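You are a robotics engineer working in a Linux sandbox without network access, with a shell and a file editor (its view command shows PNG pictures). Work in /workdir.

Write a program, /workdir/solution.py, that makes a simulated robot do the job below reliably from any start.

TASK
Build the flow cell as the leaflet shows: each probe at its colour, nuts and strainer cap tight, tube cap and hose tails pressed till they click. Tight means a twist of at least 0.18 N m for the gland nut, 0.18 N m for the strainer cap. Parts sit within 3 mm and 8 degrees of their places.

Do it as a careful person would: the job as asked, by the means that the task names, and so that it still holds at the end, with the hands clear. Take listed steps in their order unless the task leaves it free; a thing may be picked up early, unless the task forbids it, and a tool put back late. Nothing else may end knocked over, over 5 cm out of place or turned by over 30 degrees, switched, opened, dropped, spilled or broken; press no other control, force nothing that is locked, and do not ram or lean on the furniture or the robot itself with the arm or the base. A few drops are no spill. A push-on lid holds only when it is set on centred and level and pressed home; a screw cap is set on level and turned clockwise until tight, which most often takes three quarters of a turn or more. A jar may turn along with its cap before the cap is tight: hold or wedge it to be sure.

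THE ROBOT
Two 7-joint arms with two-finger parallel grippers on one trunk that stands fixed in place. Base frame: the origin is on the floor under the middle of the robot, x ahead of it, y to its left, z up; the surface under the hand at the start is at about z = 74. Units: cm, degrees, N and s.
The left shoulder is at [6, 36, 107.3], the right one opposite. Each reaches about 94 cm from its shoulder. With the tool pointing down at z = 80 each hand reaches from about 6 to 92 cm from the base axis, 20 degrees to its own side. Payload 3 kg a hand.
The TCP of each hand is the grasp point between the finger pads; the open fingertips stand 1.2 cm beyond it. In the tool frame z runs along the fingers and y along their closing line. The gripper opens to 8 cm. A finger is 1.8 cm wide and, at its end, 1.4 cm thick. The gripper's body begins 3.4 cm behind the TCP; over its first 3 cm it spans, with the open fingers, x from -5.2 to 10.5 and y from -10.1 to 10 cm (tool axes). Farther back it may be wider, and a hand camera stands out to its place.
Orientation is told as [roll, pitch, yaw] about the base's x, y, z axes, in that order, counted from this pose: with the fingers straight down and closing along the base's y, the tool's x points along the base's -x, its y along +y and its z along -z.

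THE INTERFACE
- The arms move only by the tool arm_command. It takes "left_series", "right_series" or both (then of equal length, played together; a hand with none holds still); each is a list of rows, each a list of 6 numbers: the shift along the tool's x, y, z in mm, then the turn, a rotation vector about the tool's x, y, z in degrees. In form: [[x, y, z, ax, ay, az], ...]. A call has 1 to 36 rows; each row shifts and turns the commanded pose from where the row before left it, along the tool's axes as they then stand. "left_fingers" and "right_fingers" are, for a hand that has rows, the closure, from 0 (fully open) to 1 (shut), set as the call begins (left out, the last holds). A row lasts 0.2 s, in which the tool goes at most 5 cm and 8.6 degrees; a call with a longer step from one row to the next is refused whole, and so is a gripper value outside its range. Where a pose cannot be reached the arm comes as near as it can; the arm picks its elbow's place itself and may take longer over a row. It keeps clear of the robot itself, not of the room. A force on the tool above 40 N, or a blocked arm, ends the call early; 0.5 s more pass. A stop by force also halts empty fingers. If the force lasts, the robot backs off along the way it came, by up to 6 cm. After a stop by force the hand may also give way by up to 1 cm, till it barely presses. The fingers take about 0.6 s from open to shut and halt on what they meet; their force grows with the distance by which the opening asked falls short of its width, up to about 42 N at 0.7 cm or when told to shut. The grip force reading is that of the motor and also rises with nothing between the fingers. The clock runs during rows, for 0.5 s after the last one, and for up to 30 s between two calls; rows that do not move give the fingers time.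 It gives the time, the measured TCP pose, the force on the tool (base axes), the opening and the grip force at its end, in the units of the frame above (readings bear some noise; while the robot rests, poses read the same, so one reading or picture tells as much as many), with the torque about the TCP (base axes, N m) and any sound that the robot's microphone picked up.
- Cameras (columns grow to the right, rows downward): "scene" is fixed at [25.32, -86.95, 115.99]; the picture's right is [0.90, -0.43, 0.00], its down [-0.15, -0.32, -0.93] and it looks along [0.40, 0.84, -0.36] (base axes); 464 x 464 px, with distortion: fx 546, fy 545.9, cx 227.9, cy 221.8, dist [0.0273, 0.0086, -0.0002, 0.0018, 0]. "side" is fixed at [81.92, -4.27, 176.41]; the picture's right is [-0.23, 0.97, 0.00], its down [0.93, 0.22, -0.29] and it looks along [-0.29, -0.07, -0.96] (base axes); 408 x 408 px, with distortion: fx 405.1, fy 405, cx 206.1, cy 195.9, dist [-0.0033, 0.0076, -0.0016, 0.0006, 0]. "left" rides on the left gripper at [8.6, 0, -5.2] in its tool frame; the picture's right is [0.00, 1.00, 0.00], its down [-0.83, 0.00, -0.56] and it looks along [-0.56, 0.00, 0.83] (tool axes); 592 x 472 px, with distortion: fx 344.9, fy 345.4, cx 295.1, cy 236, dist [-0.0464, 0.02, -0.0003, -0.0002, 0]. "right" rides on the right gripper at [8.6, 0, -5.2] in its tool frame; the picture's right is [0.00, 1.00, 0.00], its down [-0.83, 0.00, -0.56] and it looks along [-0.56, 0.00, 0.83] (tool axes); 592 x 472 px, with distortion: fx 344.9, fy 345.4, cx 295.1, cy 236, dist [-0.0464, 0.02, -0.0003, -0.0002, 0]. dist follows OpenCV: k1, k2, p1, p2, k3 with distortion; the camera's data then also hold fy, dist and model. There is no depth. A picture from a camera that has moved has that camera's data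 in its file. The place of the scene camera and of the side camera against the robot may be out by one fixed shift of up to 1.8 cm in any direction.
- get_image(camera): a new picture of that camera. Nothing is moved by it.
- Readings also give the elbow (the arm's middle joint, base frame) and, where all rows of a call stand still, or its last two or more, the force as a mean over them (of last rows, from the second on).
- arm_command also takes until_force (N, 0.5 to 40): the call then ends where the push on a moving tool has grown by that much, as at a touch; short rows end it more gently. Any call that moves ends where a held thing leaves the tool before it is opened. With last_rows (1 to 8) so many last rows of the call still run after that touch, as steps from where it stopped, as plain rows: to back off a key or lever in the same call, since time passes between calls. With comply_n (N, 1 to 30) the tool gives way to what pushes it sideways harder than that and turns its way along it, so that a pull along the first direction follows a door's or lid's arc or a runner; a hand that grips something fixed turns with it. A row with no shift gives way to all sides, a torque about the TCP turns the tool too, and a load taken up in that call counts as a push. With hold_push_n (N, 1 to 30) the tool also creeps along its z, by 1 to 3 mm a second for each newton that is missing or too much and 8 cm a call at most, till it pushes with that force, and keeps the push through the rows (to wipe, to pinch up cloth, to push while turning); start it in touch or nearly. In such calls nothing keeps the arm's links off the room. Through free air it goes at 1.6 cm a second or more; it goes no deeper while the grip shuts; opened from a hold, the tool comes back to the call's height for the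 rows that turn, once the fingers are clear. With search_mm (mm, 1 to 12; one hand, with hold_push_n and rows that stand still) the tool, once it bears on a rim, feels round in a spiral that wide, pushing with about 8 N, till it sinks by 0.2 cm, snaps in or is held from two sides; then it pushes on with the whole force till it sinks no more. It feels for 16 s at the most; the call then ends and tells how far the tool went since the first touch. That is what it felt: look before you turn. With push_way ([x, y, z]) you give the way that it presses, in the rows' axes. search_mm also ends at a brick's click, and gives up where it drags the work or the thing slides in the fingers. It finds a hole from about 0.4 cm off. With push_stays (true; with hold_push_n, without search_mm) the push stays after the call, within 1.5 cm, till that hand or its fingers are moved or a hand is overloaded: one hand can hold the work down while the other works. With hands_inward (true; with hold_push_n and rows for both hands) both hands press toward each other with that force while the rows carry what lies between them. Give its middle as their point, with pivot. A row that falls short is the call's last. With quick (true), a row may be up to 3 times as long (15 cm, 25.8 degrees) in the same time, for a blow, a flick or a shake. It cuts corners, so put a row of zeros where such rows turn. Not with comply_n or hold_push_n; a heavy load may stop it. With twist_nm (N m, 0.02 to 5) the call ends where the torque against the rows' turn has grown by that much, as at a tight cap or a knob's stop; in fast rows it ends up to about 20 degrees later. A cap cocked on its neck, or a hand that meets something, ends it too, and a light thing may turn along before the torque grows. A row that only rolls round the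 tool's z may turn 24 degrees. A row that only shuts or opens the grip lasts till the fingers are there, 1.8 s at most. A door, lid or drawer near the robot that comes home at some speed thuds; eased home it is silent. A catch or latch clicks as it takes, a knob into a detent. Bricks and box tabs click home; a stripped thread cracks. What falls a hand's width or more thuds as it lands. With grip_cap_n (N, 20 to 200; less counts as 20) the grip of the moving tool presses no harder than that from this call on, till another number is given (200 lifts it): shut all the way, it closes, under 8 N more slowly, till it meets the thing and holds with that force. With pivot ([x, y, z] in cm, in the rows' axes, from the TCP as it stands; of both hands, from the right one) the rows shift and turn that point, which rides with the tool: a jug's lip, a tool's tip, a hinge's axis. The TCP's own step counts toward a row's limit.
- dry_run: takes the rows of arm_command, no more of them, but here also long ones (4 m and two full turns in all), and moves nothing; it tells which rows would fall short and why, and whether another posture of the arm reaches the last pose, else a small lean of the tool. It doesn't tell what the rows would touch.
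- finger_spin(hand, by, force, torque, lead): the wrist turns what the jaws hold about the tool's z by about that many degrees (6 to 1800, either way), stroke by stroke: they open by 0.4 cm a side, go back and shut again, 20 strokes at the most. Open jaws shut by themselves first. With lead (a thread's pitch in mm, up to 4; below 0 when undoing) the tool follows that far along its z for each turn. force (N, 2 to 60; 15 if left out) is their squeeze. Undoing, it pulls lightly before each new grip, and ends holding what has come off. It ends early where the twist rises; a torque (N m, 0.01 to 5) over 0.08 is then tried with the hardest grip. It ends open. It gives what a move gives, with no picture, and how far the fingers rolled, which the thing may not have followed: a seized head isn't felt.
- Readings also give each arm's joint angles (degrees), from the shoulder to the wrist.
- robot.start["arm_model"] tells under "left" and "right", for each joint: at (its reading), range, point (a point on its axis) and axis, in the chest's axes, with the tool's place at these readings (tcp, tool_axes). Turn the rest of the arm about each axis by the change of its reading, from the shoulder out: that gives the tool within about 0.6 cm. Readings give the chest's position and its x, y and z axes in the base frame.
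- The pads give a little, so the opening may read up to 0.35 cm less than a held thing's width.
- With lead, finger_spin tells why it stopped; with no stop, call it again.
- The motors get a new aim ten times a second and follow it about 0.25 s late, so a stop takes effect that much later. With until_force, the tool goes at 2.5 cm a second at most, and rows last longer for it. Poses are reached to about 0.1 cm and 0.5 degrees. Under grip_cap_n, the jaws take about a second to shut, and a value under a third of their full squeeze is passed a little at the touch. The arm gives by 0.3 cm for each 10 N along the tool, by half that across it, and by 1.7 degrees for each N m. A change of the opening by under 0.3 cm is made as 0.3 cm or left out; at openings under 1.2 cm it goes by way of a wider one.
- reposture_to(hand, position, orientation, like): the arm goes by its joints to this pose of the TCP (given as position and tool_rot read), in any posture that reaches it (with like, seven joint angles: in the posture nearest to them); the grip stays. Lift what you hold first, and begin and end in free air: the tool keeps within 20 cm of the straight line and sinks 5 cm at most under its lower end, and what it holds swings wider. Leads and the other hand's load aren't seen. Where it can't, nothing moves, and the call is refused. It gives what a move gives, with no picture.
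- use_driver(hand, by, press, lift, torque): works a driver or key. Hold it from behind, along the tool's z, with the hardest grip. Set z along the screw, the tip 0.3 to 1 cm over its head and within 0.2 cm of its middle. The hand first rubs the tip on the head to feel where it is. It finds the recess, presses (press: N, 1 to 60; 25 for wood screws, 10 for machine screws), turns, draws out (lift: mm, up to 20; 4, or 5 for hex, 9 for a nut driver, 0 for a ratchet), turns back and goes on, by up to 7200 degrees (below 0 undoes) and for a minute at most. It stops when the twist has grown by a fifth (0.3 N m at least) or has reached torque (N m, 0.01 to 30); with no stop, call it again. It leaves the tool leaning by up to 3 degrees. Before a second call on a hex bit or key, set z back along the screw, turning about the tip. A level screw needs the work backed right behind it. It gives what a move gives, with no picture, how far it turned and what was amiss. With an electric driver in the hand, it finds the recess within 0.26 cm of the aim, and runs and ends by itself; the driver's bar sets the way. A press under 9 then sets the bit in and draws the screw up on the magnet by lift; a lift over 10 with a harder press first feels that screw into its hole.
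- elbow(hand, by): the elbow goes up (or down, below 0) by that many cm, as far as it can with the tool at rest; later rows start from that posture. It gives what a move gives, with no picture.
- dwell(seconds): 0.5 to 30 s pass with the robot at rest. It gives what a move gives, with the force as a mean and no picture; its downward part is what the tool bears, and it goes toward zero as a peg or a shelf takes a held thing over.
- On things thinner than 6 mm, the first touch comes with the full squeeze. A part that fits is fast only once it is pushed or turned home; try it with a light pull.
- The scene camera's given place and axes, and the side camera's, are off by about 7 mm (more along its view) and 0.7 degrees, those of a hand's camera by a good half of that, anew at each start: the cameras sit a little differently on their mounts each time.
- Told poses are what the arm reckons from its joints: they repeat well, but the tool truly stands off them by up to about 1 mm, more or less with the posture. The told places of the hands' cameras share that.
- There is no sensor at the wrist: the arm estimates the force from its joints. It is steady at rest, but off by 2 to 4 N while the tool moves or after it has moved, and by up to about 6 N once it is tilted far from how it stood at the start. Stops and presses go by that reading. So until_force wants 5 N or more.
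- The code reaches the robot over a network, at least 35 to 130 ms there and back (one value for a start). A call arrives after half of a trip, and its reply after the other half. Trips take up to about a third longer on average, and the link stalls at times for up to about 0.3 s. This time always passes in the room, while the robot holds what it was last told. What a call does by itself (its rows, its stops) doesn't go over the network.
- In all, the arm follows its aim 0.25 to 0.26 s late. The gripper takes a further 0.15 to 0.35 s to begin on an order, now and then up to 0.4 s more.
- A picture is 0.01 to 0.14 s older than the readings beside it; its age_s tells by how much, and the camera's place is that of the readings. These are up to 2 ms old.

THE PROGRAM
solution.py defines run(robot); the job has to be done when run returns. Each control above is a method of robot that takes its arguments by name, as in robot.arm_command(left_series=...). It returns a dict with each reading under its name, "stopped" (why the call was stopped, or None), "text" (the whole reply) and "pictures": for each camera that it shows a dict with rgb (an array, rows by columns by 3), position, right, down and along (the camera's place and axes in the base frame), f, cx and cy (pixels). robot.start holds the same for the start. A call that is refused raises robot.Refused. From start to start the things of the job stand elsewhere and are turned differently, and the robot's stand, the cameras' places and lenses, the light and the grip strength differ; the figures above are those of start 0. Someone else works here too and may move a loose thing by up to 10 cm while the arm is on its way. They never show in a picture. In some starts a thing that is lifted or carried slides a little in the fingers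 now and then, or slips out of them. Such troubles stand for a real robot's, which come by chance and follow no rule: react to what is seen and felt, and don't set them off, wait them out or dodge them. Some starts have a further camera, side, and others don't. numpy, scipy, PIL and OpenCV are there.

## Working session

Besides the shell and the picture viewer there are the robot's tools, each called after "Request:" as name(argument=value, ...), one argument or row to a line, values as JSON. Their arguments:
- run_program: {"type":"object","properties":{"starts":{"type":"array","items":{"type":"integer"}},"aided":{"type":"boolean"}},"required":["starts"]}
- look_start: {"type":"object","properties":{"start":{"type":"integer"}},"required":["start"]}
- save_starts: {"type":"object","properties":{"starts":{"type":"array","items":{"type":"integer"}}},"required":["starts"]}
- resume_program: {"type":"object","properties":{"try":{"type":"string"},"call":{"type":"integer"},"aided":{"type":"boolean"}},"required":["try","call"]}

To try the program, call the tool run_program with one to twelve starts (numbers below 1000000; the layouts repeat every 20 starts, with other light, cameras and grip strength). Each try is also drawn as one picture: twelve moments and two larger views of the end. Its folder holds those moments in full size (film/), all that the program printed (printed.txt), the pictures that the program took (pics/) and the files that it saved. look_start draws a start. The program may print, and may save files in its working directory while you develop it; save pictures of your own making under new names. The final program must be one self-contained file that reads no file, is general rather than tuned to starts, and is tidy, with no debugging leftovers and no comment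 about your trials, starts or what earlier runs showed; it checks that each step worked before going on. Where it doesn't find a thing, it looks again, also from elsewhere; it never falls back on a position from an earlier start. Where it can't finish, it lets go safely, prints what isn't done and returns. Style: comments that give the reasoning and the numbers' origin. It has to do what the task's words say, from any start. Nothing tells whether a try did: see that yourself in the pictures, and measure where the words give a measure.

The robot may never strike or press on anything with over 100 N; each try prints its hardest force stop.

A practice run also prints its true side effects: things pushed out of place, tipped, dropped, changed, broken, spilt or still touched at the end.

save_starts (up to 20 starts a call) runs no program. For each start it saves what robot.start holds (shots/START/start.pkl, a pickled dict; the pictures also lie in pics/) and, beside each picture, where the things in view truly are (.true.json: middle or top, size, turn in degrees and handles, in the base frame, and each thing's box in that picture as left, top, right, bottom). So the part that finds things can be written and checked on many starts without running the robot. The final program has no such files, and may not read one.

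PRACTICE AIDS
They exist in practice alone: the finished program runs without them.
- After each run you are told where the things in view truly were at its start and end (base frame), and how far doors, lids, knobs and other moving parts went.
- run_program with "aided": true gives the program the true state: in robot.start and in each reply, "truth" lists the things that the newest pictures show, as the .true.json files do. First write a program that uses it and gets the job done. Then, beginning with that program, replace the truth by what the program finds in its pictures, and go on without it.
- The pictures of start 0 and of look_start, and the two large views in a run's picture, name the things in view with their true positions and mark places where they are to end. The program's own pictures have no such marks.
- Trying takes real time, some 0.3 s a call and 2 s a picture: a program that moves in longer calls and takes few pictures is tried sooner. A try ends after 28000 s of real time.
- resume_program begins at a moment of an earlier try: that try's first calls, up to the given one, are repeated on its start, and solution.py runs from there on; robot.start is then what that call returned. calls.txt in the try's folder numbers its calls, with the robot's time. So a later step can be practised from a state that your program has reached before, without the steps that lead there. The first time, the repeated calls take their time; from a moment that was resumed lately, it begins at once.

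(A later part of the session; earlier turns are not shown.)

```bash
cd /workdir; sed -n 1,330p runs/011_start65/log.txt | cut -c1-190
```

```text
   0    0.0 >> survey 0
   1    3.1     r 9  [ 53.98 -53.86 100.99] [0. 0. 0.] F [ 0.9 -1.5 -1.3] T 0.28 g 7.99 0.1   
   2    5.3     l 8 {'left_fingers': 0.0} [ 59.14  41.98 102.55] [-0.2 11.8 -0.1] F [-0.8 -0.3  1.8] T -0.03 g 7.99 0.0   
   3    5.3   look left [ 59.14  41.98 102.55]
   4    8.5     l 12 {'left_fingers': 0.0} [63.96 36.4  98.78] [ -0.3  15.1 -74.9] F [-0.4  1.4  0.3] T -0.14 g 7.99 0.1   
   5    8.5   look left [63.95 36.39 98.78]
   6   11.7     l 12 {'left_fingers': 0.0} [ 59.15  20.05 102.68] [ 0.3 12.  -0.3] F [-0.1  1.9  0.4] T -0.11 g 7.99 0.0   
   7   11.7   look left [ 59.12  20.04 102.68]
   8   13.6     l 6 {'left_fingers': 0.0} [ 60.97   4.41 103.18] [ -0.1  -0.2 -14.8] F [ 0.2 -0.3  1. ] T -0.03 g 7.99 0.1   
   9   13.6   look left [ 60.93   4.4  103.17]
  10   17.5     l 12  [ 54.13  53.96 100.89] [-0.2  0.   0.1] F [-0.6  0.6  0.9] T 0.08 g 7.99 0.0   
  11   20.0     r 6 {'right_fingers': 0.0} [ 59.14 -42.04 102.62] [-0.1 11.8 -0.3] F [ 0.5 -1.9 -1.1] T 0.07 g 7.99 0.0   
  12   20.0   look right [ 59.14 -42.04 102.62]
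  13   23.2     r 12 {'right_fingers': 0.0} [ 63.93 -36.41  98.78] [ 0.1 15.2 75.1] F [-1.3 -1.6  0.2] T 0.23 g 7.99 0.0   
  14   23.2   look right [ 63.91 -36.4   98.79]
  15   26.3     r 12 {'right_fingers': 0.0} [ 59.22 -20.08 102.64] [ 0.1 12.1  0.1] F [ 1.9 -1.8 -2.1] T 0.07 g 7.99 0.0   
  16   26.3   look right [ 59.17 -20.06 102.65]
  17   28.2     r 6 {'right_fingers': 0.0} [ 60.95  -4.5  102.99] [-0.1  0.1 15.1] F [ 1.5 -1.5 -3.1] T 0.2 g 7.99 0.1   
  18   28.2   look right [ 60.89  -4.47 103.01]
  18   28.2   = find_leaflet fit[ 79.35   6.27 -10.09] sh0.61
  18   28.2   = find_block fit[56.82 -4.81 32.65] sh0.39
  19   52.8     r 5 {'right_fingers': 0.0} [56.23 -4.81 96.52] [0.  9.7 0. ] F [-0.4 -0.6 -0.5] T 0.31 g 7.99 0.0   
  20   52.8   look right [56.16 -4.79 96.56]
  21   56.1     r 13 {'right_fingers': 0.5} [56.89 -4.91 94.48] [ 0.3 10.1 90. ] F [ 0.3 -0.5 -1.1] T 0.2 g 4.0 0.0   
  22   56.1   look right [56.82 -4.88 94.52]
  23   58.5     r 8 {'right_fingers': 0.75} [57.04 -4.74 90.85] [-0.1  5.3 45. ] F [ 1.8 -0.3 -0.5] T 0.24 g 2.0 0.0   
  24   58.5   look right [56.96 -4.71 90.9 ]
  24   58.5   = calibrate [ 8.71  0.16 -5.78] fit[56.93 -4.58 32.38 -0.03  0.16  0.26 -0.48 -0.1  -0.11 -0.13] sh0.87
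  25   62.2     r 13  [ 54.13 -54.04 100.81] [ 0.2 -0.3  0.1] F [ 0.8  0.5 -2.1] T 0.23 g 2.0 0.0   
  26   66.9     l 17 {'left_fingers': 0.0} [56.26 -4.74 96.57] [-0.3 10.3  0. ] F [-0.6  0.8  0. ] T -0.14 g 7.99 0.1   
  27   66.9   look left [56.22 -4.75 96.57]
  28   70.2     l 13 {'left_fingers': 0.5} [56.83 -4.77 94.59] [  0.2   9.9 -90.1] F [-0.8  0.2  1.4] T -0.07 g 4.0 0.0   
  29   70.2   look left [56.79 -4.78 94.59]
  30   72.5     l 8 {'left_fingers': 0.75} [56.94 -4.96 90.88] [  0.    5.4 -45.1] F [0.1 0.2 1.2] T -0.01 g 2.0 0.1   
  31   72.5   look left [56.9  -4.98 90.87]
  31   72.5   = calibrate [ 8.56 -0.28 -5.38] fit[56.96 -4.62 32.51 -0.12 -0.28  0.16 -0.06  0.13  0.06 -0.18] sh0.89
  31   72.5   = find_leaflet fit[79.62  6.06 -9.77] sh0.87
  31   72.5   = find_tray fit[61.42 27.99  0.09] sh0.77
  31   72.5   = find_tray fit[ 58.88 -32.4    2.03] sh0.76
  31   72.5   = label_colours blue yellow red
  31   72.5   = find_parts <blue probe [68.03 28.08 74.53] ax[ 0. -0.  1.] sh0.60> <yellow probe [68.04 21.09 74.52] ax[-0. -0.  1.] sh0.62> <red probe [68.   35.11 74.55] ax[ 0. -0.  1.] sh
  31   72.5   = find_parts 
  31   72.5 >> search           
  31   72.5 >> fetch [1.4 left [73.17 15.97 76.03] [-0.  0.] gap2.9] the seal at probe port 1
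  32  104.6     l 7 {'left_fingers': 0.6375} [73.21 15.98 88.31] [-0.6  0.1  0.2] F [-0.7 -0.2  0.1] T -0.15 g 2.9 0.1   
  33  106.0     l 4 {'left_fingers': 0.6375} [73.21 15.93 80.89] [-0.4  0.   0. ] F [-1.2  0.4  0. ] T -0.08 g 2.9 0.0   
  34  106.0   look left [73.15 15.93 81.01]
  34  106.0   = relocate <seal [73.12 15.95 74.06] ax[-0.01  0.    1.  ] sh0.82>
  35  107.4     l 3 {'left_fingers': 0.6375} [73.26 15.97 79.46] [ 0.1  0.2 -7.6] F [-0.8  0.   0.1] T 0.02 g 2.9 0.1   
  36  109.6     l 8 {'until_force': 10} [73.25 15.97 75.87] [ 0.   0.2 -8. ] F [0.  0.3 2.7] T -0.03 g 2.9 0.2   
  36  109.6   = lower 0.00
  37  111.2     l 1 {'grip_cap_n': 20, 'left_fingers': 1.0} [73.2  16.01 75.88] [ 0.   0.1 -8. ] F [0.1 0.  2.3] T 0.06 g 1.64 21.1   
  38  113.2     l 7  [73.2  16.02 89.04] [ 0.   0.2 -8. ] F [ 0.   0.3 -1.3] T -0.06 g 1.64 20.4   
  39  114.2     l 2  [73.21 16.01 89.07] [ 0.   0.1 -8. ] F [-0.1  0.5 -0.5] T -0.06 g 1.64 21.1   
  40  114.2   look left [73.13 16.02 89.18]
  40  114.2   = refit_held <seal [0.07 0.   1.78] ax[ 0.  0. -1.] sh0.59>
  40  114.2 >> insert [2.3 left [51.38 -7.04 81.02] [-60.   0.] gap2.9] the seal at probe port 1
  41  116.6     l 8  [51.5  -7.12 89.01] [  0.3   0.  -60. ] F [-0.4  1.7 -0.3] T -0.11 g 1.64 21.0   
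  42  118.0     l 4  [51.47 -7.17 83.99] [  0.2  -0.1 -59.9] F [-1.   0.2  3. ] T -0.02 g 1.64 21.0   
  43  118.0   look left [51.4  -7.16 84.09]
  43  118.0   = refit_held <seal [0.07 0.   1.8 ] ax[ 0.01  0.   -1.  ] sh0.51>
  43  118.0   = refit_block [56.93 -4.58  0.  ] fit[0.   0.02 0.05] sh0.79
  44  119.4     l 3  [51.53 -7.02 81.94] [  0.    0.4 -59.9] F [-1.   1.4  2.6] T -0.06 g 1.64 20.4   
  45  119.4   look left [51.46 -7.01 82.04]
  45  119.4   = refit_held <seal [ 0.06 -0.    1.81] ax[ 0.01  0.   -1.  ] sh0.53>
  45  119.4   = refit_block [56.93 -4.6   0.  ] fit[-0.01 -0.01 -0.04] sh0.81
  46  121.1     l 5 {'until_force': 8} [51.51 -7.01 81.6 ] [ -0.1   0.4 -59.9] F [-1.   1.1  2. ] T -0.01 g 1.64 20.7  stopped in row 4 (left hand): the force on the tool changed by as much 
  46  121.1   = lower 0.80
  47  123.7     l 3 {'hold_push_n': 10, 'search_mm': 3} [51.41 -6.94 80.99] [  0.    0.2 -59.9] F [-1.4  0.4  2.6] T 0.05 g 1.64 20.9  stopped in row 3 (left hand): it sank and bears again, 
  48  124.5     l 1 {'until_force': 10} [51.47 -6.98 80.98] [ -0.2   0.7 -59.8] F [-4.   5.   6.3] T 0.08 g 1.64 20.8   
  48  124.5   = lower 0.00
  49  126.1     l 1 {'left_fingers': 0.6375} [51.47 -7.   80.99] [ -0.3   0.6 -60. ] F [-1.2  1.1  1.1] T -0.02 g 2.93 0.1   
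  50  127.5     l 4  [51.47 -7.03 85.82] [ -0.3   0.6 -59.9] F [-0.7  0.5 -1.1] T -0.19 g 2.93 0.0   
  50  127.5 >> inspect the seal at probe port 1
  51  127.5   look left [51.39 -7.02 85.92]
  51  127.5   = refit_block [56.93 -4.57  0.  ] fit[ 0.01  0.03 -0.01] sh0.72
  51  127.5   = find_in_port <seal [51.34 -6.93 79.22] ax[ 0.01 -0.01  1.  ] sh0.83>
  51  127.5 >> fetch [2.1 left [49.95 24.24 76.03] [-0.  0.] gap2.4] the seal at probe port 2
  52  128.8     l 1  [51.45 -7.07 88.39] [  0.2   0.9 -60. ] F [-1.1  1.   0.7] T -0.02 g 2.93 0.0   
  53  131.0     l 8 {'left_fingers': 0.7} [50.06 24.26 88.51] [-0.2 -0.2  0. ] F [-0.8 -1.4  1.5] T 0.07 g 2.54 0.0   
  54  132.4     l 4 {'left_fingers': 0.7} [50.1  24.23 81.04] [ 0.  -0.2 -0.3] F [-2.4  2.1  1.1] T 0.02 g 2.54 0.1   
  55  132.4   look left [50.02 24.24 81.13]
  55  132.4   = relocate <seal [49.95 24.21 74.06] ax[-0.01  0.    1.  ] sh0.82>
  56  133.7     l 3 {'left_fingers': 0.7} [50.03 24.23 79.45] [0.  0.  0.3] F [-1.1  1.6  0.4] T -0.03 g 2.54 0.1   
  57  135.9     l 8 {'until_force': 10} [50.03 24.21 75.93] [0.  0.  0.3] F [0.  1.1 3.3] T 0.09 g 2.54 0.0   
  57  135.9   = lower 0.00
  58  137.7     l 1 {'grip_cap_n': 20, 'left_fingers': 1.0} [50.02 24.21 75.93] [0.  0.  0.3] F [0.  1.2 3.3] T 0.09 g 1.66 16.8   
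  59  139.7     l 7  [50.04 24.21 89.12] [0.  0.1 0.3] F [ 0.8  0.6 -0.3] T -0.14 g 1.66 17.3   
  60  140.7     l 2  [50.05 24.19 89.15] [0.  0.  0.3] F [ 0.5  0.7 -0.2] T -0.12 g 1.66 16.5   
  61  140.7   look left [49.97 24.19 89.24]
  61  140.7   = refit_held <seal [-0.01 -0.    1.92] ax[ 0.01  0.   -1.  ] sh0.58>
  61  140.7 >> insert [1.4 left [56.39 -3.72 81.02] [-60.   0.] gap2.9] the seal at probe port 2
  62  143.1     l 8  [56.35 -3.8  89.08] [  0.    0.3 -60.2] F [-0.2  1.5  1.5] T -0.02 g 1.66 17.2   
  63  144.5     l 4  [56.37 -3.82 84.13] [ -0.1   0.2 -60.2] F [-1.1  0.8  1.7] T -0.12 g 1.66 16.7   
  64  144.5   look left [56.3  -3.81 84.23]
  64  144.5   = refit_held <seal [-0.03 -0.    1.92] ax[ 0.02  0.   -1.  ] sh0.63>
  64  144.5   = refit_block [56.95 -4.62  0.  ] fit[-0.01 -0.05  0.08] sh0.84
  65  145.9     l 3  [56.46 -3.68 81.99] [  0.1   0.8 -60.2] F [-0.3  1.8  1.5] T 0.01 g 1.66 16.1   
  66  145.9   look left [56.39 -3.68 82.09]
  66  145.9   = refit_held <seal [-0.03 -0.    1.92] ax[ 0.02  0.   -1.  ] sh0.67>
  66  145.9   = refit_block [56.98 -4.63  0.  ] fit[ 0.02 -0.03 -0.02] sh0.86
  67  146.9     l 1  [56.54 -3.83 82.83] [ -0.1   1.3 -59.7] F [-1.4  1.4 -1.7] T -0.21 g 1.66 17.0   
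  68  148.1     l 3  [56.54 -3.86 82.12] [ -0.1   1.3 -59.7] F [-1.5  0.9  0.5] T -0.07 g 1.66 16.8   
  69  148.1   look left [56.47 -3.86 82.23]
  69  148.1   = refit_held <seal [-0.04  0.    1.93] ax[ 0.02  0.   -1.  ] sh0.68>
  69  148.1   = refit_block [56.96 -4.6   0.  ] fit[-0.    0.04  0.  ] sh0.85
  70  149.1     l 1  [56.5  -3.7  82.77] [  0.1   0.8 -60.2] F [-1.1  0.9 -0.2] T -0.18 g 1.66 16.7   
  71  150.3     l 3  [56.51 -3.69 82.03] [  0.1   0.9 -60.2] F [-0.2  0.9  1.1] T -0.09 g 1.66 16.7   
  72  150.3   look left [56.43 -3.68 82.14]
  72  150.3   = refit_held <seal [-0.05 -0.    1.93] ax[ 0.02  0.   -1.  ] sh0.68>
  72  150.3   = refit_block [56.94 -4.62  0.  ] fit[-0.03 -0.   -0.03] sh0.89
  73  152.1     l 5 {'until_force': 8} [56.51 -3.81 81.  ] [ -0.2   0.9 -59.7] F [-1.4  1.   6.4] T 0.03 g 1.66 16.8   
  73  152.1   = lower 0.00
  74  153.9     l 1 {'left_fingers': 0.6375} [56.5  -3.81 81.  ] [ -0.3   1.  -59.7] F [0.2 0.  1.8] T -0.01 g 2.95 0.1   
  75  155.3     l 4  [56.46 -3.81 85.77] [ -0.3   1.  -59.8] F [-0.2  2.1 -1.3] T -0.01 g 2.95 0.0   
  75  155.3 >> inspect the seal at probe port 2
  76  155.3   look left [56.38 -3.81 85.88]
  76  155.3   = refit_block [56.92 -4.59  0.  ] fit[-0.    0.03 -0.05] sh0.72
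  76  155.3   = find_in_port <seal [56.37 -3.75 79.16] ax[-0. -0.  1.] sh0.79>
  76  155.3 >> fetch [4.7 left [73.27 27.86 76.23] [15. 12.] gap2.9] the seal at probe port 3
  77  156.5     l 1  [56.47 -3.74 88.4 ] [ -0.3   1.  -59.7] F [-0.4  1.3 -1.2] T -0.02 g 2.95 0.0   
  78  159.1     l 10 {'left_fingers': 0.6375} [73.48 27.84 88.52] [ 0.1 12.3 15. ] F [-1.3  0.2 -0.3] T 0.09 g 2.95 0.1   
  79  160.5     l 4 {'left_fingers': 0.6375} [73.47 27.82 81.13] [ 0.2 12.1 14.9] F [-0.7  1.5  1. ] T -0.08 g 2.95 0.0   
  80  160.5   look left [73.39 27.82 81.24]
  80  160.5   = relocate <seal [73.13 27.79 74.1 ] ax[-0.02 -0.    1.  ] sh0.88>
  81  161.9     l 3 {'left_fingers': 0.6375} [73.19 27.85 79.57] [-0.1 11.9 14.8] F [-0.8  1.6  1. ] T -0.1 g 2.95 0.0   
  82  164.1     l 8 {'until_force': 10} [73.26 27.87 76.17] [-0.1 11.9 14.8] F [-0.9 -1.1  2.6] T -0.02 g 2.93 0.0   
  82  164.1   = lower 0.00
  83  165.7     l 1 {'grip_cap_n': 20, 'left_fingers': 1.0} [73.21 27.83 76.14] [-0.1 12.2 14.8] F [0.2 0.6 0.8] T -0.03 g 1.64 16.4   
  84  167.7     l 7  [73.2  27.87 89.33] [-0.1 12.2 14.8] F [-0.2 -0.5  0.2] T 0.05 g 1.64 16.3   
  85  168.7     l 2  [73.21 27.87 89.33] [-0.2 12.2 14.8] F [ 0.  -0.9  0.6] T 0.01 g 1.64 16.5   
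  86  168.7   look left [73.13 27.87 89.44]
  86  168.7   = refit_held <seal [-0.36  0.    2.08] ax[ 0.22  0.   -0.98] sh0.64>
  86  168.7 >> insert [1.1 left [61.5  -0.61 81.21] [-60.  12.] gap2.9] the seal at probe port 3
  87  171.6     l 10  [61.64 -0.7  89.33] [ -0.2  12.3 -59.6] F [ 0.2  1.9 -0.2] T 0.0 g 1.64 16.6   
  88  173.0     l 4  [61.63 -0.72 84.3 ] [ -0.2  12.4 -60.1] F [-0.8  1.4  1.2] T -0.03 g 1.64 16.4   
  89  173.0   look left [61.55 -0.71 84.41]
  89  173.0   = refit_held <seal [-0.37  0.    2.07] ax[ 0.22  0.   -0.98] sh0.66>
  89  173.0   = refit_block [56.94 -4.59  0.  ] fit[ 0.02 -0.    0.07] sh0.89
  90  174.4     l 3  [61.64 -0.62 82.28] [  0.1  12.6 -59.9] F [0.7 1.5 1.1] T -0.15 g 1.64 16.5   
  91  174.4   look left [61.56 -0.6  82.39]
  91  174.4   = refit_held <seal [-0.38  0.    2.08] ax[ 0.22  0.   -0.97] sh0.68>
  91  174.4   = refit_block [56.93 -4.59  0.  ] fit[-0.01  0.   -0.02] sh0.90
  92  176.3     l 6 {'until_force': 8} [61.64 -0.62 81.72] [  0.1  12.6 -59.9] F [0.2 1.  1.6] T -0.04 g 1.64 17.4  stopped in row 5 (left hand): the force on the tool changed by as much as 
  92  176.3   = lower 0.77
  93  183.9     l 3 {'hold_push_n': 10, 'search_mm': 3} [61.53 -0.67 81.2 ] [  0.8  12.7 -59.1] F [0.3 2.  1.6] T -0.11 g 1.64 20.8  stopped in row 3 (left hand): it sank and bears again, or
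  94  184.9     l 2 {'until_force': 10} [61.55 -0.67 81.19] [  0.1  12.9 -59.8] F [-1.3  3.1  6. ] T -0.13 g 1.64 21.2   
  94  184.9   = lower 0.00
  95  186.3     l 1 {'left_fingers': 0.6375} [61.54 -0.66 81.18] [  0.1  13.  -59.8] F [-0.8  2.1  2.1] T -0.13 g 2.93 0.0   
  96  187.7     l 4  [61.62 -0.6  86.  ] [  0.1  12.9 -59.8] F [-0.4  0.  -1.4] T -0.08 g 2.93 0.1   
  96  187.7 >> inspect the seal at probe port 3
  97  187.7   look left [61.53 -0.58 86.11]
  97  187.7   = refit_block [56.91 -4.59  0.  ] fit[-0.02  0.01 -0.02] sh0.79
  97  187.7   = find_in_port <seal [61.41 -0.54 79.17] ax[ 0. -0.  1.] sh0.77>
  97  187.7 >> fetch [0.7 left [68.04 28.07 81.53] [-30.   0.] gap2.7] the blue probe at probe port 1
  98  188.7     l 1  [61.6  -0.62 88.52] [  0.1  13.  -59.8] F [-0.3  2.1  0. ] T 0.01 g 2.93 0.0   
  99  190.9     l 7 {'left_fingers': 0.6625} [68.24 28.03 88.32] [ -0.1   0.  -30. ] F [-1.5 -0.3  1.1] T -0.17 g 2.63 0.1   
 100  192.1     l 3 {'left_fingers': 0.6625} [68.21 27.98 86.35] [ -0.1   0.  -30.1] F [0.2 0.9 0.9] T -0.09 g 2.63 0.1   
 101  192.1   look left [68.12 27.99 86.45]
 101  192.1   = relocate <blue probe [68.01 28.11 74.53] ax[-0.01 -0.    1.  ] sh0.61>
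 102  193.5     l 3 {'left_fingers': 0.6625} [68.1  28.05 84.96] [ -0.1   0.  -30.1] F [-0.4  1.1  1. ] T 0.01 g 2.63 0.0   
 103  195.7     l 8 {'until_force': 10} [68.02 28.04 81.47] [  0.    0.  -30.1] F [-0.4  1.2  1.5] T -0.02 g 2.63 0.1   
 103  195.7   = lower 0.00
 104  196.7     l 1 {'grip_cap_n': 200, 'left_fingers': 1.0} [68.02 28.04 81.47] [ -0.1   0.  -30.1] F [-0.5  1.2  1.5] T -0.02 g 1.48 42.7   
 105  198.7     l 7  [67.98 28.09 94.24] [ -0.1   0.1 -30.1] F [-0.8  1.1 -1.6] T -0.13 g 1.48 42.8   
 106  199.6     l 2  [68.   28.07 94.22] [ -0.1   0.  -30.1] F [-0.8  1.2 -1.5] T -0.13 g 1.48 43.7   
 107  199.6   look left [67.92 28.09 94.31]
 107  199.6   = refit_held <blue probe [-0.04  0.01  7.  ] ax[ 0.  0. -1.] sh0.84>
 107  199.6 >> insert [0.2 left [51.28 -6.93 83.45] [-60.   0.] gap2.7] the blue probe at probe port 1
 108  202.6     l 10  [51.47 -6.93 94.35] [ -0.1   0.  -59.9] F [-1.2  0.2  0. ] T 0.01 g 1.48 42.4   
 109  203.8     l 3  [51.45 -6.97 90.22] [ -0.2   0.  -59.9] F [-0.4  0.9 -0.5] T -0.02 g 1.48 43.4   
 110  203.8   look left [51.38 -6.96 90.31]
 110  203.8   = refit_held <blue probe [-0.03  0.01  7.  ] ax[ 0.  0. -1.] sh0.80>
 110  203.8   = refit_block [56.92 -4.57  0.  ] fit[0.02 0.01 0.  ] sh0.86
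 111  205.3     l 3  [51.37 -6.94 88.04] [ -0.2   0.  -59.9] F [-0.5 -0.7  0.4] T -0.1 g 1.48 42.7   
 112  205.3   look left [51.29 -6.92 88.13]
 112  205.3   = refit_held <blue probe [-0.02  0.01  6.99] ax[-0.  0. -1.] sh0.67>
 112  205.3   = refit_block [56.91 -4.56  0.  ] fit[0.   0.02 0.03] sh0.83
 113  210.2     l 20 {'until_force': 8} [51.37 -7.02 83.47] [  0.3   0.2 -60. ] F [-2.   2.   5.9] T 0.03 g 1.48 42.8   
 113  210.2   = lower 0.00
 114  211.9     l 1 {'left_fingers': 0.6625} [51.36 -7.03 83.47] [  0.3   0.2 -59.9] F [-1.3  0.7  1.6] T 0.05 g 2.68 0.1   
 115  213.2     l 4  [51.35 -7.   88.3 ] [  0.3   0.2 -59.9] F [-0.7  0.2 -1.1] T -0.17 g 2.68 0.1   
 115  213.2 >> inspect the blue probe at probe port 1
 116  213.2   look left [51.27 -6.98 88.4 ]
 116  213.2   = refit_block [56.93 -4.58  0.  ] fit[ 0.   -0.03  0.  ] sh0.77
 116  213.2   = find_in_port <blue probe [51.35 -6.96 76.59] ax[-0.  0.  1.] sh0.71>
 116  213.2 >> fetch [0.7 left [68.04 21.08 81.52] [-30.   0.] gap2.7] the yellow probe at probe port 2
 117  215.7     l 8 {'left_fingers': 0.6625} [68.18 21.1  88.26] [ -0.3  -0.1 -30.3] F [-1.7 -1.1 -0.3] T -0.04 g 2.68 0.1   
 118  216.8     l 3 {'left_fingers': 0.6625} [68.17 21.07 86.28] [  0.   -0.1 -30.3] F [-0.9  1.2 -0.2] T -0.13 g 2.68 0.0   
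 119  216.8   look left [68.1  21.08 86.37]
 119  216.8   = relocate <yellow probe [68.01 21.03 74.53] ax[-0.  0.  1.] sh0.57>
 120  218.2     l 3 {'left_fingers': 0.6625} [68.02 21.04 84.99] [ -0.1  -0.1 -29.8] F [0.  0.5 1.2] T 0.0 g 2.68 0.0   
 121  220.4     l 8 {'until_force': 10} [68.1  21.05 81.43] [ -0.1  -0.1 -29.8] F [-1.4  1.   1.2] T 0.02 g 2.68 0.0   
 121  220.4   = lower 0.00
 122  221.6     l 1 {'grip_cap_n': 200, 'left_fingers': 1.0} [68.09 21.05 81.42] [ -0.1  -0.1 -29.9] F [-1.4  1.   1.3] T 0.03 g 1.48 43.0   
 123  223.6     l 7  [68.05 21.12 94.1 ] [ -0.1   0.  -29.8] F [-1.3  1.1 -0.6] T 0.02 g 1.48 43.0   
 124  224.6     l 2  [68.04 21.09 94.13] [  0.   -0.1 -29.8] F [-1.4  1.  -0.3] T 0.0 g 1.48 43.6   
 125  224.6   look left [67.96 21.1  94.22]
 125  224.6   = refit_held <yellow probe [0.02 0.   6.95] ax[ 0.  0. -1.] sh0.84>
 125  224.6 >> insert [0.2 left [56.39 -3.76 83.4 ] [-60.   0.] gap2.7] the yellow probe at probe port 2
 126  227.0     l 7  [56.57 -3.76 94.37] [ -0.5  -0.2 -59.9] F [-1.1  1.8  0. ] T -0.15 g 1.48 42.3   
 127  228.2     l 3  [56.5  -3.81 90.28] [ -0.1   0.  -59.9] F [-0.8  1.7  0.7] T -0.17 g 1.48 42.5   
 128  228.2   look left [56.43 -3.8  90.37]
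 128  228.2   = refit_held <yellow probe [0.03 0.   6.95] ax[-0.  0. -1.] sh0.84>
 128  228.2   = refit_block [56.94 -4.58  0.  ] fit[ 0.01 -0.01  0.02] sh0.82
 129  229.7     l 3  [56.45 -3.72 88.01] [ -0.1   0.  -59.9] F [-1.5  1.   1.1] T 0.03 g 1.48 42.9   
 130  229.7   look left [56.38 -3.71 88.1 ]
 130  229.7   = refit_held <yellow probe [0.05 0.   6.94] ax[-0.  0. -1.] sh0.70>
 130  229.7   = refit_block [56.91 -4.59  0.  ] fit[-0.03  0.01 -0.01] sh0.88
 131  234.6     l 20 {'until_force': 8} [56.48 -3.77 83.42] [  0.1  -0.4 -60.4] F [-0.8  1.6  4.6] T 0.07 g 1.48 43.2   
 131  234.6   = lower 0.00
 132  236.2     l 1 {'left_fingers': 0.6625} [56.48 -3.76 83.41] [  0.1  -0.4 -60.4] F [0.4 0.6 0.3] T 0.06 g 2.68 0.0   
 133  237.6     l 4  [56.49 -3.74 88.22] [  0.1  -0.4 -60.3] F [-0.6  0.1 -0.2] T -0.09 g 2.68 0.1   
 133  237.6 >> inspect the yellow probe at probe port 2
 134  237.6   look left [56.41 -3.74 88.31]
 134  237.6   = refit_block [56.95 -4.59  0.  ] fit[ 0.03 -0.02 -0.05] sh0.76
 134  237.6   = find_in_port <yellow probe [56.39 -3.78 76.59] ax[-0.    0.01  1.  ] sh0.82>
 134  237.6 >> fetch [0.7 left [68.02 35.09 81.55] [-15.   0.] gap2.7] the red probe at probe port 3
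 135  240.4     l 10 {'left_fingers': 0.6625} [68.03 35.11 88.21] [ -0.5   0.3 -15. ] F [-0.4  0.5  0.7] T 0.02 g 2.68 0.1   
 136  241.6     l 3 {'left_fingers': 0.6625} [67.99 35.13 86.29] [ -0.4   0.3 -15.1] F [-0.1  1.3  1. ] T 0.03 g 2.68 0.0   
 137  241.6   look left [67.91 35.13 86.38]
 137  241.6   = relocate <red probe [68.02 35.03 74.56] ax[-0.  0.  1.] sh0.56>
 138  243.0     l 3 {'left_fingers': 0.6625} [68.07 35.04 84.93] [  0.    0.2 -22.6] F [-0.8  1.3  1.5] T -0.03 g 2.68 0.1   
 139  245.2     l 8 {'until_force': 10} [68.09 35.06 81.41] [  0.    0.2 -22.6] F [1.1 0.3 1.7] T 0.01 g 2.68 0.2   
 139  245.2   = lower 0.00
 140  246.4     l 1 {'grip_cap_n': 200, 'left_fingers': 1.0} [68.08 35.06 81.4 ] [  0.    0.2 -22.6] F [1.2 0.4 1.7] T 0.0 g 1.49 42.7   
 141  248.4     l 7  [68.06 35.02 94.1 ] [ -0.1   0.2 -22.6] F [-0.5  0.  -0.2] T -0.15 g 1.49 43.1   
 142  249.4     l 2  [68.06 35.03 94.11] [  0.    0.2 -22.6] F [-0.6 -0.1  0. ] T -0.24 g 1.49 42.7   
 143  249.4   look left [67.99 35.02 94.21]
 143  249.4   = refit_held <red probe [-0.03 -0.    6.93] ax[ 0.01  0.   -1.  ] sh0.85>
 143  249.4 >> insert [0.3 left [61.46 -0.54 83.38] [-60.   0.] gap2.7] the red probe at probe port 3
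 144  252.1     l 9  [61.44 -0.5  94.11] [  0.1   0.2 -60.1] F [-1.7  1.  -0.6] T -0.11 g 1.49 43.6   
 145  253.3     l 3  [61.41 -0.52 89.99] [  0.1   0.1 -60.1] F [-1.   0.3 -0.2] T -0.14 g 1.49 42.6   
 146  253.3   look left [61.34 -0.52 90.09]
 146  253.3   = refit_held <red probe [-0.01 -0.01  6.92] ax[ 0.  0. -1.] sh0.80>
 146  253.3   = refit_block [56.92 -4.57  0.  ] fit[-0.02  0.04  0.04] sh0.87
 147  254.8     l 3  [61.5  -0.58 88.05] [  0.1   0.1 -60.1] F [-0.7  2.1  0.3] T -0.06 g 1.49 43.0   
 148  254.8   look left [61.42 -0.58 88.15]
 148  254.8   = refit_held <red probe [-0.01 -0.01  6.93] ax[ 0.  0. -1.] sh0.68>
 148  254.8   = refit_block [56.93 -4.6   0.  ] fit[-0.   -0.03 -0.01] sh0.84
 149  259.8     l 20 {'until_force': 8} [61.5  -0.59 83.39] [ -0.1   0.5 -60.1] F [-0.9  1.2  6.7] T -0.06 g 1.49 42.8   
 149  259.8   = lower 0.00
 150  261.2     l 1 {'left_fingers': 0.6625} [61.49 -0.58 83.39] [ -0.1   0.5 -60.1] F [-0.4  0.7  2.5] T -0.04 g 2.7 0.1   
 151  262.6     l 4  [61.42 -0.55 88.19] [ -0.1   0.5 -60.1] F [-0.5  1.2  0.6] T -0.02 g 2.7 0.0   
 151  262.6 >> inspect the red probe at probe port 3
 152  262.6   look left [61.34 -0.55 88.28]
 152  262.6   = refit_block [56.91 -4.6   0.  ] fit[-0.02  0.01 -0.03] sh0.80
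 152  262.6   = find_in_port <red probe [61.35 -0.57 76.55] ax[0. 0. 1.] sh0.74>
 152  262.6 >> fetch [2.1 left [63.53 21.38 77.15] [-30.   0.] gap4.4] the nut at probe port 1
 153  264.7     l 6 {'left_fingers': 0.44999999999999996} [63.72 21.42 88.37] [ -0.6  -0.4 -30.1] F [0.4 0.3 1.4] T -0.09 g 4.39 0.1   
 154  266.1     l 4 {'left_fingers': 0.44999999999999996} [63.71 21.34 81.94] [ -0.4  -0.2 -30.2] F [-1.8 -0.3  1.6] T -0.06 g 4.39 0.0   
 155  266.1   look left [63.62 21.34 82.03]
 155  266.1   = relocate None
 155  266.1 !! fetch the nut is no longer where it was
 155  266.1 >> review [63.54 21.37 75.8 ]
 156  267.3     l 2  [63.7  21.38 88.41] [  0.1   0.  -30.1] F [-0.1 -0.1 -1.5] T -0.08 g 4.39 0.1   
 157  271.3     l 17  [64.04 21.66 94.89] [   0.    12.2 -149.7] F [ 0.6  0.7 -0.2] T -0.12 g 4.39 0.1   
 158  271.3   look left [63.95 21.66 94.99]
 159  274.2     l 11  [63.52 21.96 94.83] [ -0.3  12.1 -75.3] F [-1.3  1.3  1. ] T -0.12 g 4.39 0.1   
 160  274.2   look left [63.42 21.97 94.93]
 161  277.5     l 13  [63.03 21.22 94.81] [ 0.  12.1 15.2] F [-0.1  0.5  0.5] T -0.07 g 4.39 0.1   
 162  277.5   look left [62.94 21.22 94.9 ]
 162  277.5   = relocate <nut [61.42 30.11 74.55] ax[-0.01 -0.02  1.  ] sh0.84>
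 162  277.5   = find_parts <nut [57.97 25.03 74.58] ax[-0. -0.  1.] sh0.85>
 162  277.5   = find_parts 
 162  277.5 >> fetch [2.2 left [57.96 25.03 77.23] [-30.   0.] gap4.4] the nut at probe port 1
 163  282.9     l 6 {'left_fingers': 0.44999999999999996} [58.02 24.97 88.44] [ -0.1  -0.2 -30.1] F [-1.3 -0.8  0.6] T -0.11 g 4.39 0.1   
 164  284.3     l 4 {'left_fingers': 0.44999999999999996} [58.08 24.93 82.15] [ -0.1  -0.2 -30. ] F [0.1 0.8 1.6] T -0.02 g 4.39 0.0   
 165  284.3   look left [58.   24.94 82.25]
 165  284.3   = relocate <nut [58.02 24.99 74.52] ax[-0.01  0.01  1.  ] sh0.70>
 166  285.7     l 3 {'left_fingers': 0.44999999999999996} [58.05 25.05 80.6 ] [ -0.1  -0.2 -30. ] F [-1.5  1.1  0.1] T 0.02 g 4.39 0.1   
 167  287.9     l 8 {'until_force': 10} [58.02 25.01 77.03] [ -0.1  -0.2 -30. ] F [ 0.  -0.1  2.3] T 0.02 g 4.39 0.0   
 167  287.9   = lower 0.00
 168  289.1     l 1 {'grip_cap_n': 200, 'left_fingers': 1.0} [58.02 25.02 77.03] [ -0.1  -0.2 -30. ] F [ 0.  -0.2  2.5] T 0.02 g 3.04 43.0   
 169  291.1     l 7  [58.01 25.02 89.83] [  0.    0.2 -30. ] F [-1.   0.3 -0.5] T -0.08 g 3.04 43.1   
 170  292.1     l 2  [58.03 25.01 89.82] [  0.    0.2 -30. ] F [-1.1  0.2 -0.4] T -0.12 g 3.04 43.5   
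 171  292.1   look left [57.95 25.02 89.91]
 171  292.1   = refit_held <nut [-0.06  0.    2.6 ] ax[-0.  0. -1.] sh0.78>
 171  292.1 >> insert [1.5 left [51.27 -6.91 83.35] [-60.  -0.] gap4.4] the nut at probe port 1
 172  294.9     l 10  [51.42 -6.91 90.41] [  0.1  -0.6 -60.1] F [-1.1  1.4  0.3] T -0.06 g 3.04 43.4   
 173  294.9   look left [51.33 -6.89 90.51]
 173  294.9   = refit_held <nut [-0.07 -0.    2.61] ax[-0.  0. -1.] sh0.77>
 173  294.9   = refit_block [56.92 -4.57  0.  ] fit[0.03 0.02 0.02] sh0.85
 174  296.4     l 3  [51.34 -6.79 88.31] [ -0.1  -0.1 -60.1] F [0.9 0.7 1.1] T -0.11 g 3.04 43.1   
 175  296.4   look left [51.25 -6.78 88.41]
 175  296.4   = refit_held <nut [-0.09  0.    2.62] ax[-0.  0. -1.] sh0.80>
 175  296.4   = refit_block [56.95 -4.57  0.  ] fit[ 0.02 -0.02  0.04] sh0.82
 176  301.4     l 21 {'until_force': 8} [51.32 -6.84 83.07] [ -0.1  -0.2 -59.6] F [-0.8  0.5  1.8] T 0.04 g 3.04 43.1   
 176  301.4   = lower 0.00
 177  302.6     l 1 {'left_fingers': 0.44999999999999996} [51.33 -6.84 83.06] [ -0.1  -0.2 -59.6] F [-0.8  0.5  1.9] T 0.02 g 4.45 0.1   
 178  303.9     l 4  [51.31 -6.89 88.07] [ -0.1  -0.2 -59.6] F [-0.6  2.4 -2.2] T -0.14 g 4.45 0.1   
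 178  303.9 >> inspect the nut at probe port 1
 179  303.9   look left [51.23 -6.88 88.18]
 179  303.9   = refit_block [56.93 -4.58  0.  ] fit[-0.02  0.01 -0.02] sh0.73
 179  303.9   = find_in_port <nut [51.36 -7.05 79.3 ] ax[-0.01  0.03  1.  ] sh0.59>
 179  303.9 >> tighten the nut at probe port 1
 180  305.0     l 1  [51.28 -6.88 88.41] [ -0.1  -0.2 -59.6] F [-1.2  1.9 -1.7] T -0.05 g 4.45 0.0   
 181  308.8     l 15 {'left_fingers': 0.4624999999999999} [51.46 -6.91 88.36] [ 0.   0.2 60.3] F [-1.6  0.   0.7] T -0.01 g 4.45 0.1   
 182  310.0     l 3 {'left_fingers': 0.4624999999999999} [51.51 -6.93 86.13] [ 0.   0.2 60. ] F [-0.8  1.9  2. ] T 0.04 g 4.45 0.0   
 183  310.0   look left [51.43 -6.93 86.23]
 183  310.0   = refit_block [56.95 -4.62  0.  ] fit[-0.   -0.05  0.  ] sh0.90
 184  311.3     l 3  [51.4  -7.03 84.2 ] [ 0.   0.2 60. ] F [-0.4  0.5  2.2] T -0.07 g 4.45 0.1   
 185  312.9     l 5 {'until_force': 10} [51.43 -7.06 82.31] [ 0.   0.2 60. ] F [-0.5  0.9  1.7] T -0.05 g 4.45 0.0   
 185  312.9   = lower 0.00
 186  314.6     l 1 {'grip_cap_n': 200, 'left_fingers': 1.0} [51.41 -7.05 82.32] [ 0.   0.2 60. ] F [-2.2  1.7  1.1] T -0.08 g 3.04 42.8   
 187  317.8     l 13 {'twist_nm': 0.5} [51.45 -7.07 82.22] [  0.    0.3 129.8] F [-0.8  2.   1.3] T -0.07 g 3.04 42.9   
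 188  318.8     l 1 {'left_fingers': 0.4624999999999999} [51.46 -7.08 82.23] [  0.    0.3 129.8] F [-0.6  1.7  1.2] T -0.1 g 4.34 0.1   
 189  322.0     l 13  [51.48 -7.04 82.22] [-0.1  0.3 60.3] F [-1.   0.9 -0.4] T -0.07 g 4.34 0.1   
 190  323.0     l 2  [51.42 -6.99 82.34] [-0.2  0.3 59.8] F [-1.   0.7 -0.7] T -0.13 g 4.34 0.1   
 191  324.8     l 1 {'grip_cap_n': 200, 'left_fingers': 1.0} [51.45 -7.01 82.33] [-0.1  0.2 59.8] F [-1.5  0.7 -0.4] T -0.11 g 3.08 42.9   
 192  328.0     l 13 {'twist_nm': 0.5} [51.45 -7.04 82.23] [  0.    0.1 129.6] F [-0.6  2.3  2.4] T -0.18 g 3.06 42.8   
 193  329.2     l 1 {'left_fingers': 0.4624999999999999} [51.42 -7.03 82.12] [  0.    0.1 129.6] F [-0.3  0.8  0.9] T -0.08 g 4.27 0.1   
 194  332.4     l 13  [51.45 -7.02 82.19] [ 0.  -0.1 60.3] F [-0.8 -0.5  1.3] T 0.03 g 4.27 0.1   
 195  333.4     l 2  [51.43 -7.03 82.17] [ 0.  -0.1 59.8] F [-0.7  0.   1.1] T -0.06 g 4.27 0.0   
 196  335.1     l 1 {'grip_cap_n': 200, 'left_fingers': 1.0} [51.41 -7.01 82.17] [ 0.  -0.1 59.8] F [-1.9  0.5  1.1] T -0.08 g 3.1 43.0   
 197  341.4     l 25 {'twist_nm': 0.5} [51.44 -7.04 82.07] [  0.1   0.3 129.9] F [ 0.4 -0.6  0.8] T -0.15 g 3.1 43.5   
 198  343.1     l 1 {'left_fingers': 0.4624999999999999} [51.37 -7.11 82.16] [  0.1   0.3 129.9] F [-0.4 -0.4  0.6] T -0.03 g 4.3 0.1   
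 199  346.3     l 13  [51.4  -7.1  82.22] [-0.2  0.  60.2] F [-0.2  0.3  0.7] T -0.16 g 4.3 0.0   
 200  347.3     l 2  [51.42 -7.09 82.31] [-0.2 -0.1 59.7] F [-0.5  0.4  0.3] T -0.11 g 4.3 0.0   
 201  349.0     l 1 {'grip_cap_n': 200, 'left_fingers': 1.0} [51.38 -7.08 82.3 ] [-0.1 -0.1 59.7] F [-1.8  1.   0.5] T -0.09 g 3.02 43.1   
 202  353.8     l 25 {'twist_nm': 0.5} [51.44 -7.02 82.23] [   0.1   -0.1 -169.5] F [ 0.4  1.6 -0.1] T -0.27 g 3.02 43.0  stopped in row 21 (left hand): the torque grew by the amount asked; 
 203  354.8     l 1 {'left_fingers': 0.4624999999999999} [51.43 -7.05 82.24] [   0.1   -0.1 -168.7] F [-0.4  0.8 -0.1] T -0.05 g 4.32 0.1   
 204  357.5     l 10  [51.46 -7.01 82.2 ] [-0.1  0.1 60.8] F [-0.4  0.9 -0.5] T -0.09 g 4.32 0.2   
 205  358.5     l 2  [51.45 -6.97 82.15] [-0.1  0.1 60.9] F [ 0.2  0.9 -0.3] T 0.0 g 4.32 0.2   
 206  360.2     l 1 {'grip_cap_n': 200, 'left_fingers': 1.0} [51.45 -6.97 82.19] [-0.2  0.1 61. ] F [-0.6  0.2  1.2] T -0.11 g 3.08 42.8   
 207  361.1     l 25 {'twist_nm': 0.5} [51.47 -6.95 82.19] [-0.1  0.  55.1] F [0.3 3.4 0.4] T -0.42 g 3.1 42.9  stopped in row 2 (left hand): the torque grew by the amount asked; the command
 208  362.3     l 1 {'left_fingers': 0.4624999999999999} [51.43 -7.01 82.2 ] [-0.1  0.  55.7] F [-0.6  1.8  0.5] T -0.09 g 4.28 0.0   
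 209  363.9     l 5  [51.41 -6.97 87.21] [-0.2  0.  55.7] F [-0.1  0.  -0.1] T -0.15 g 4.28 0.0   
 210  363.9   look left [51.32 -6.96 87.32]
 210  363.9   = refit_block [56.96 -4.62  0.  ] fit[ 0. -0. -0.] sh0.90
```

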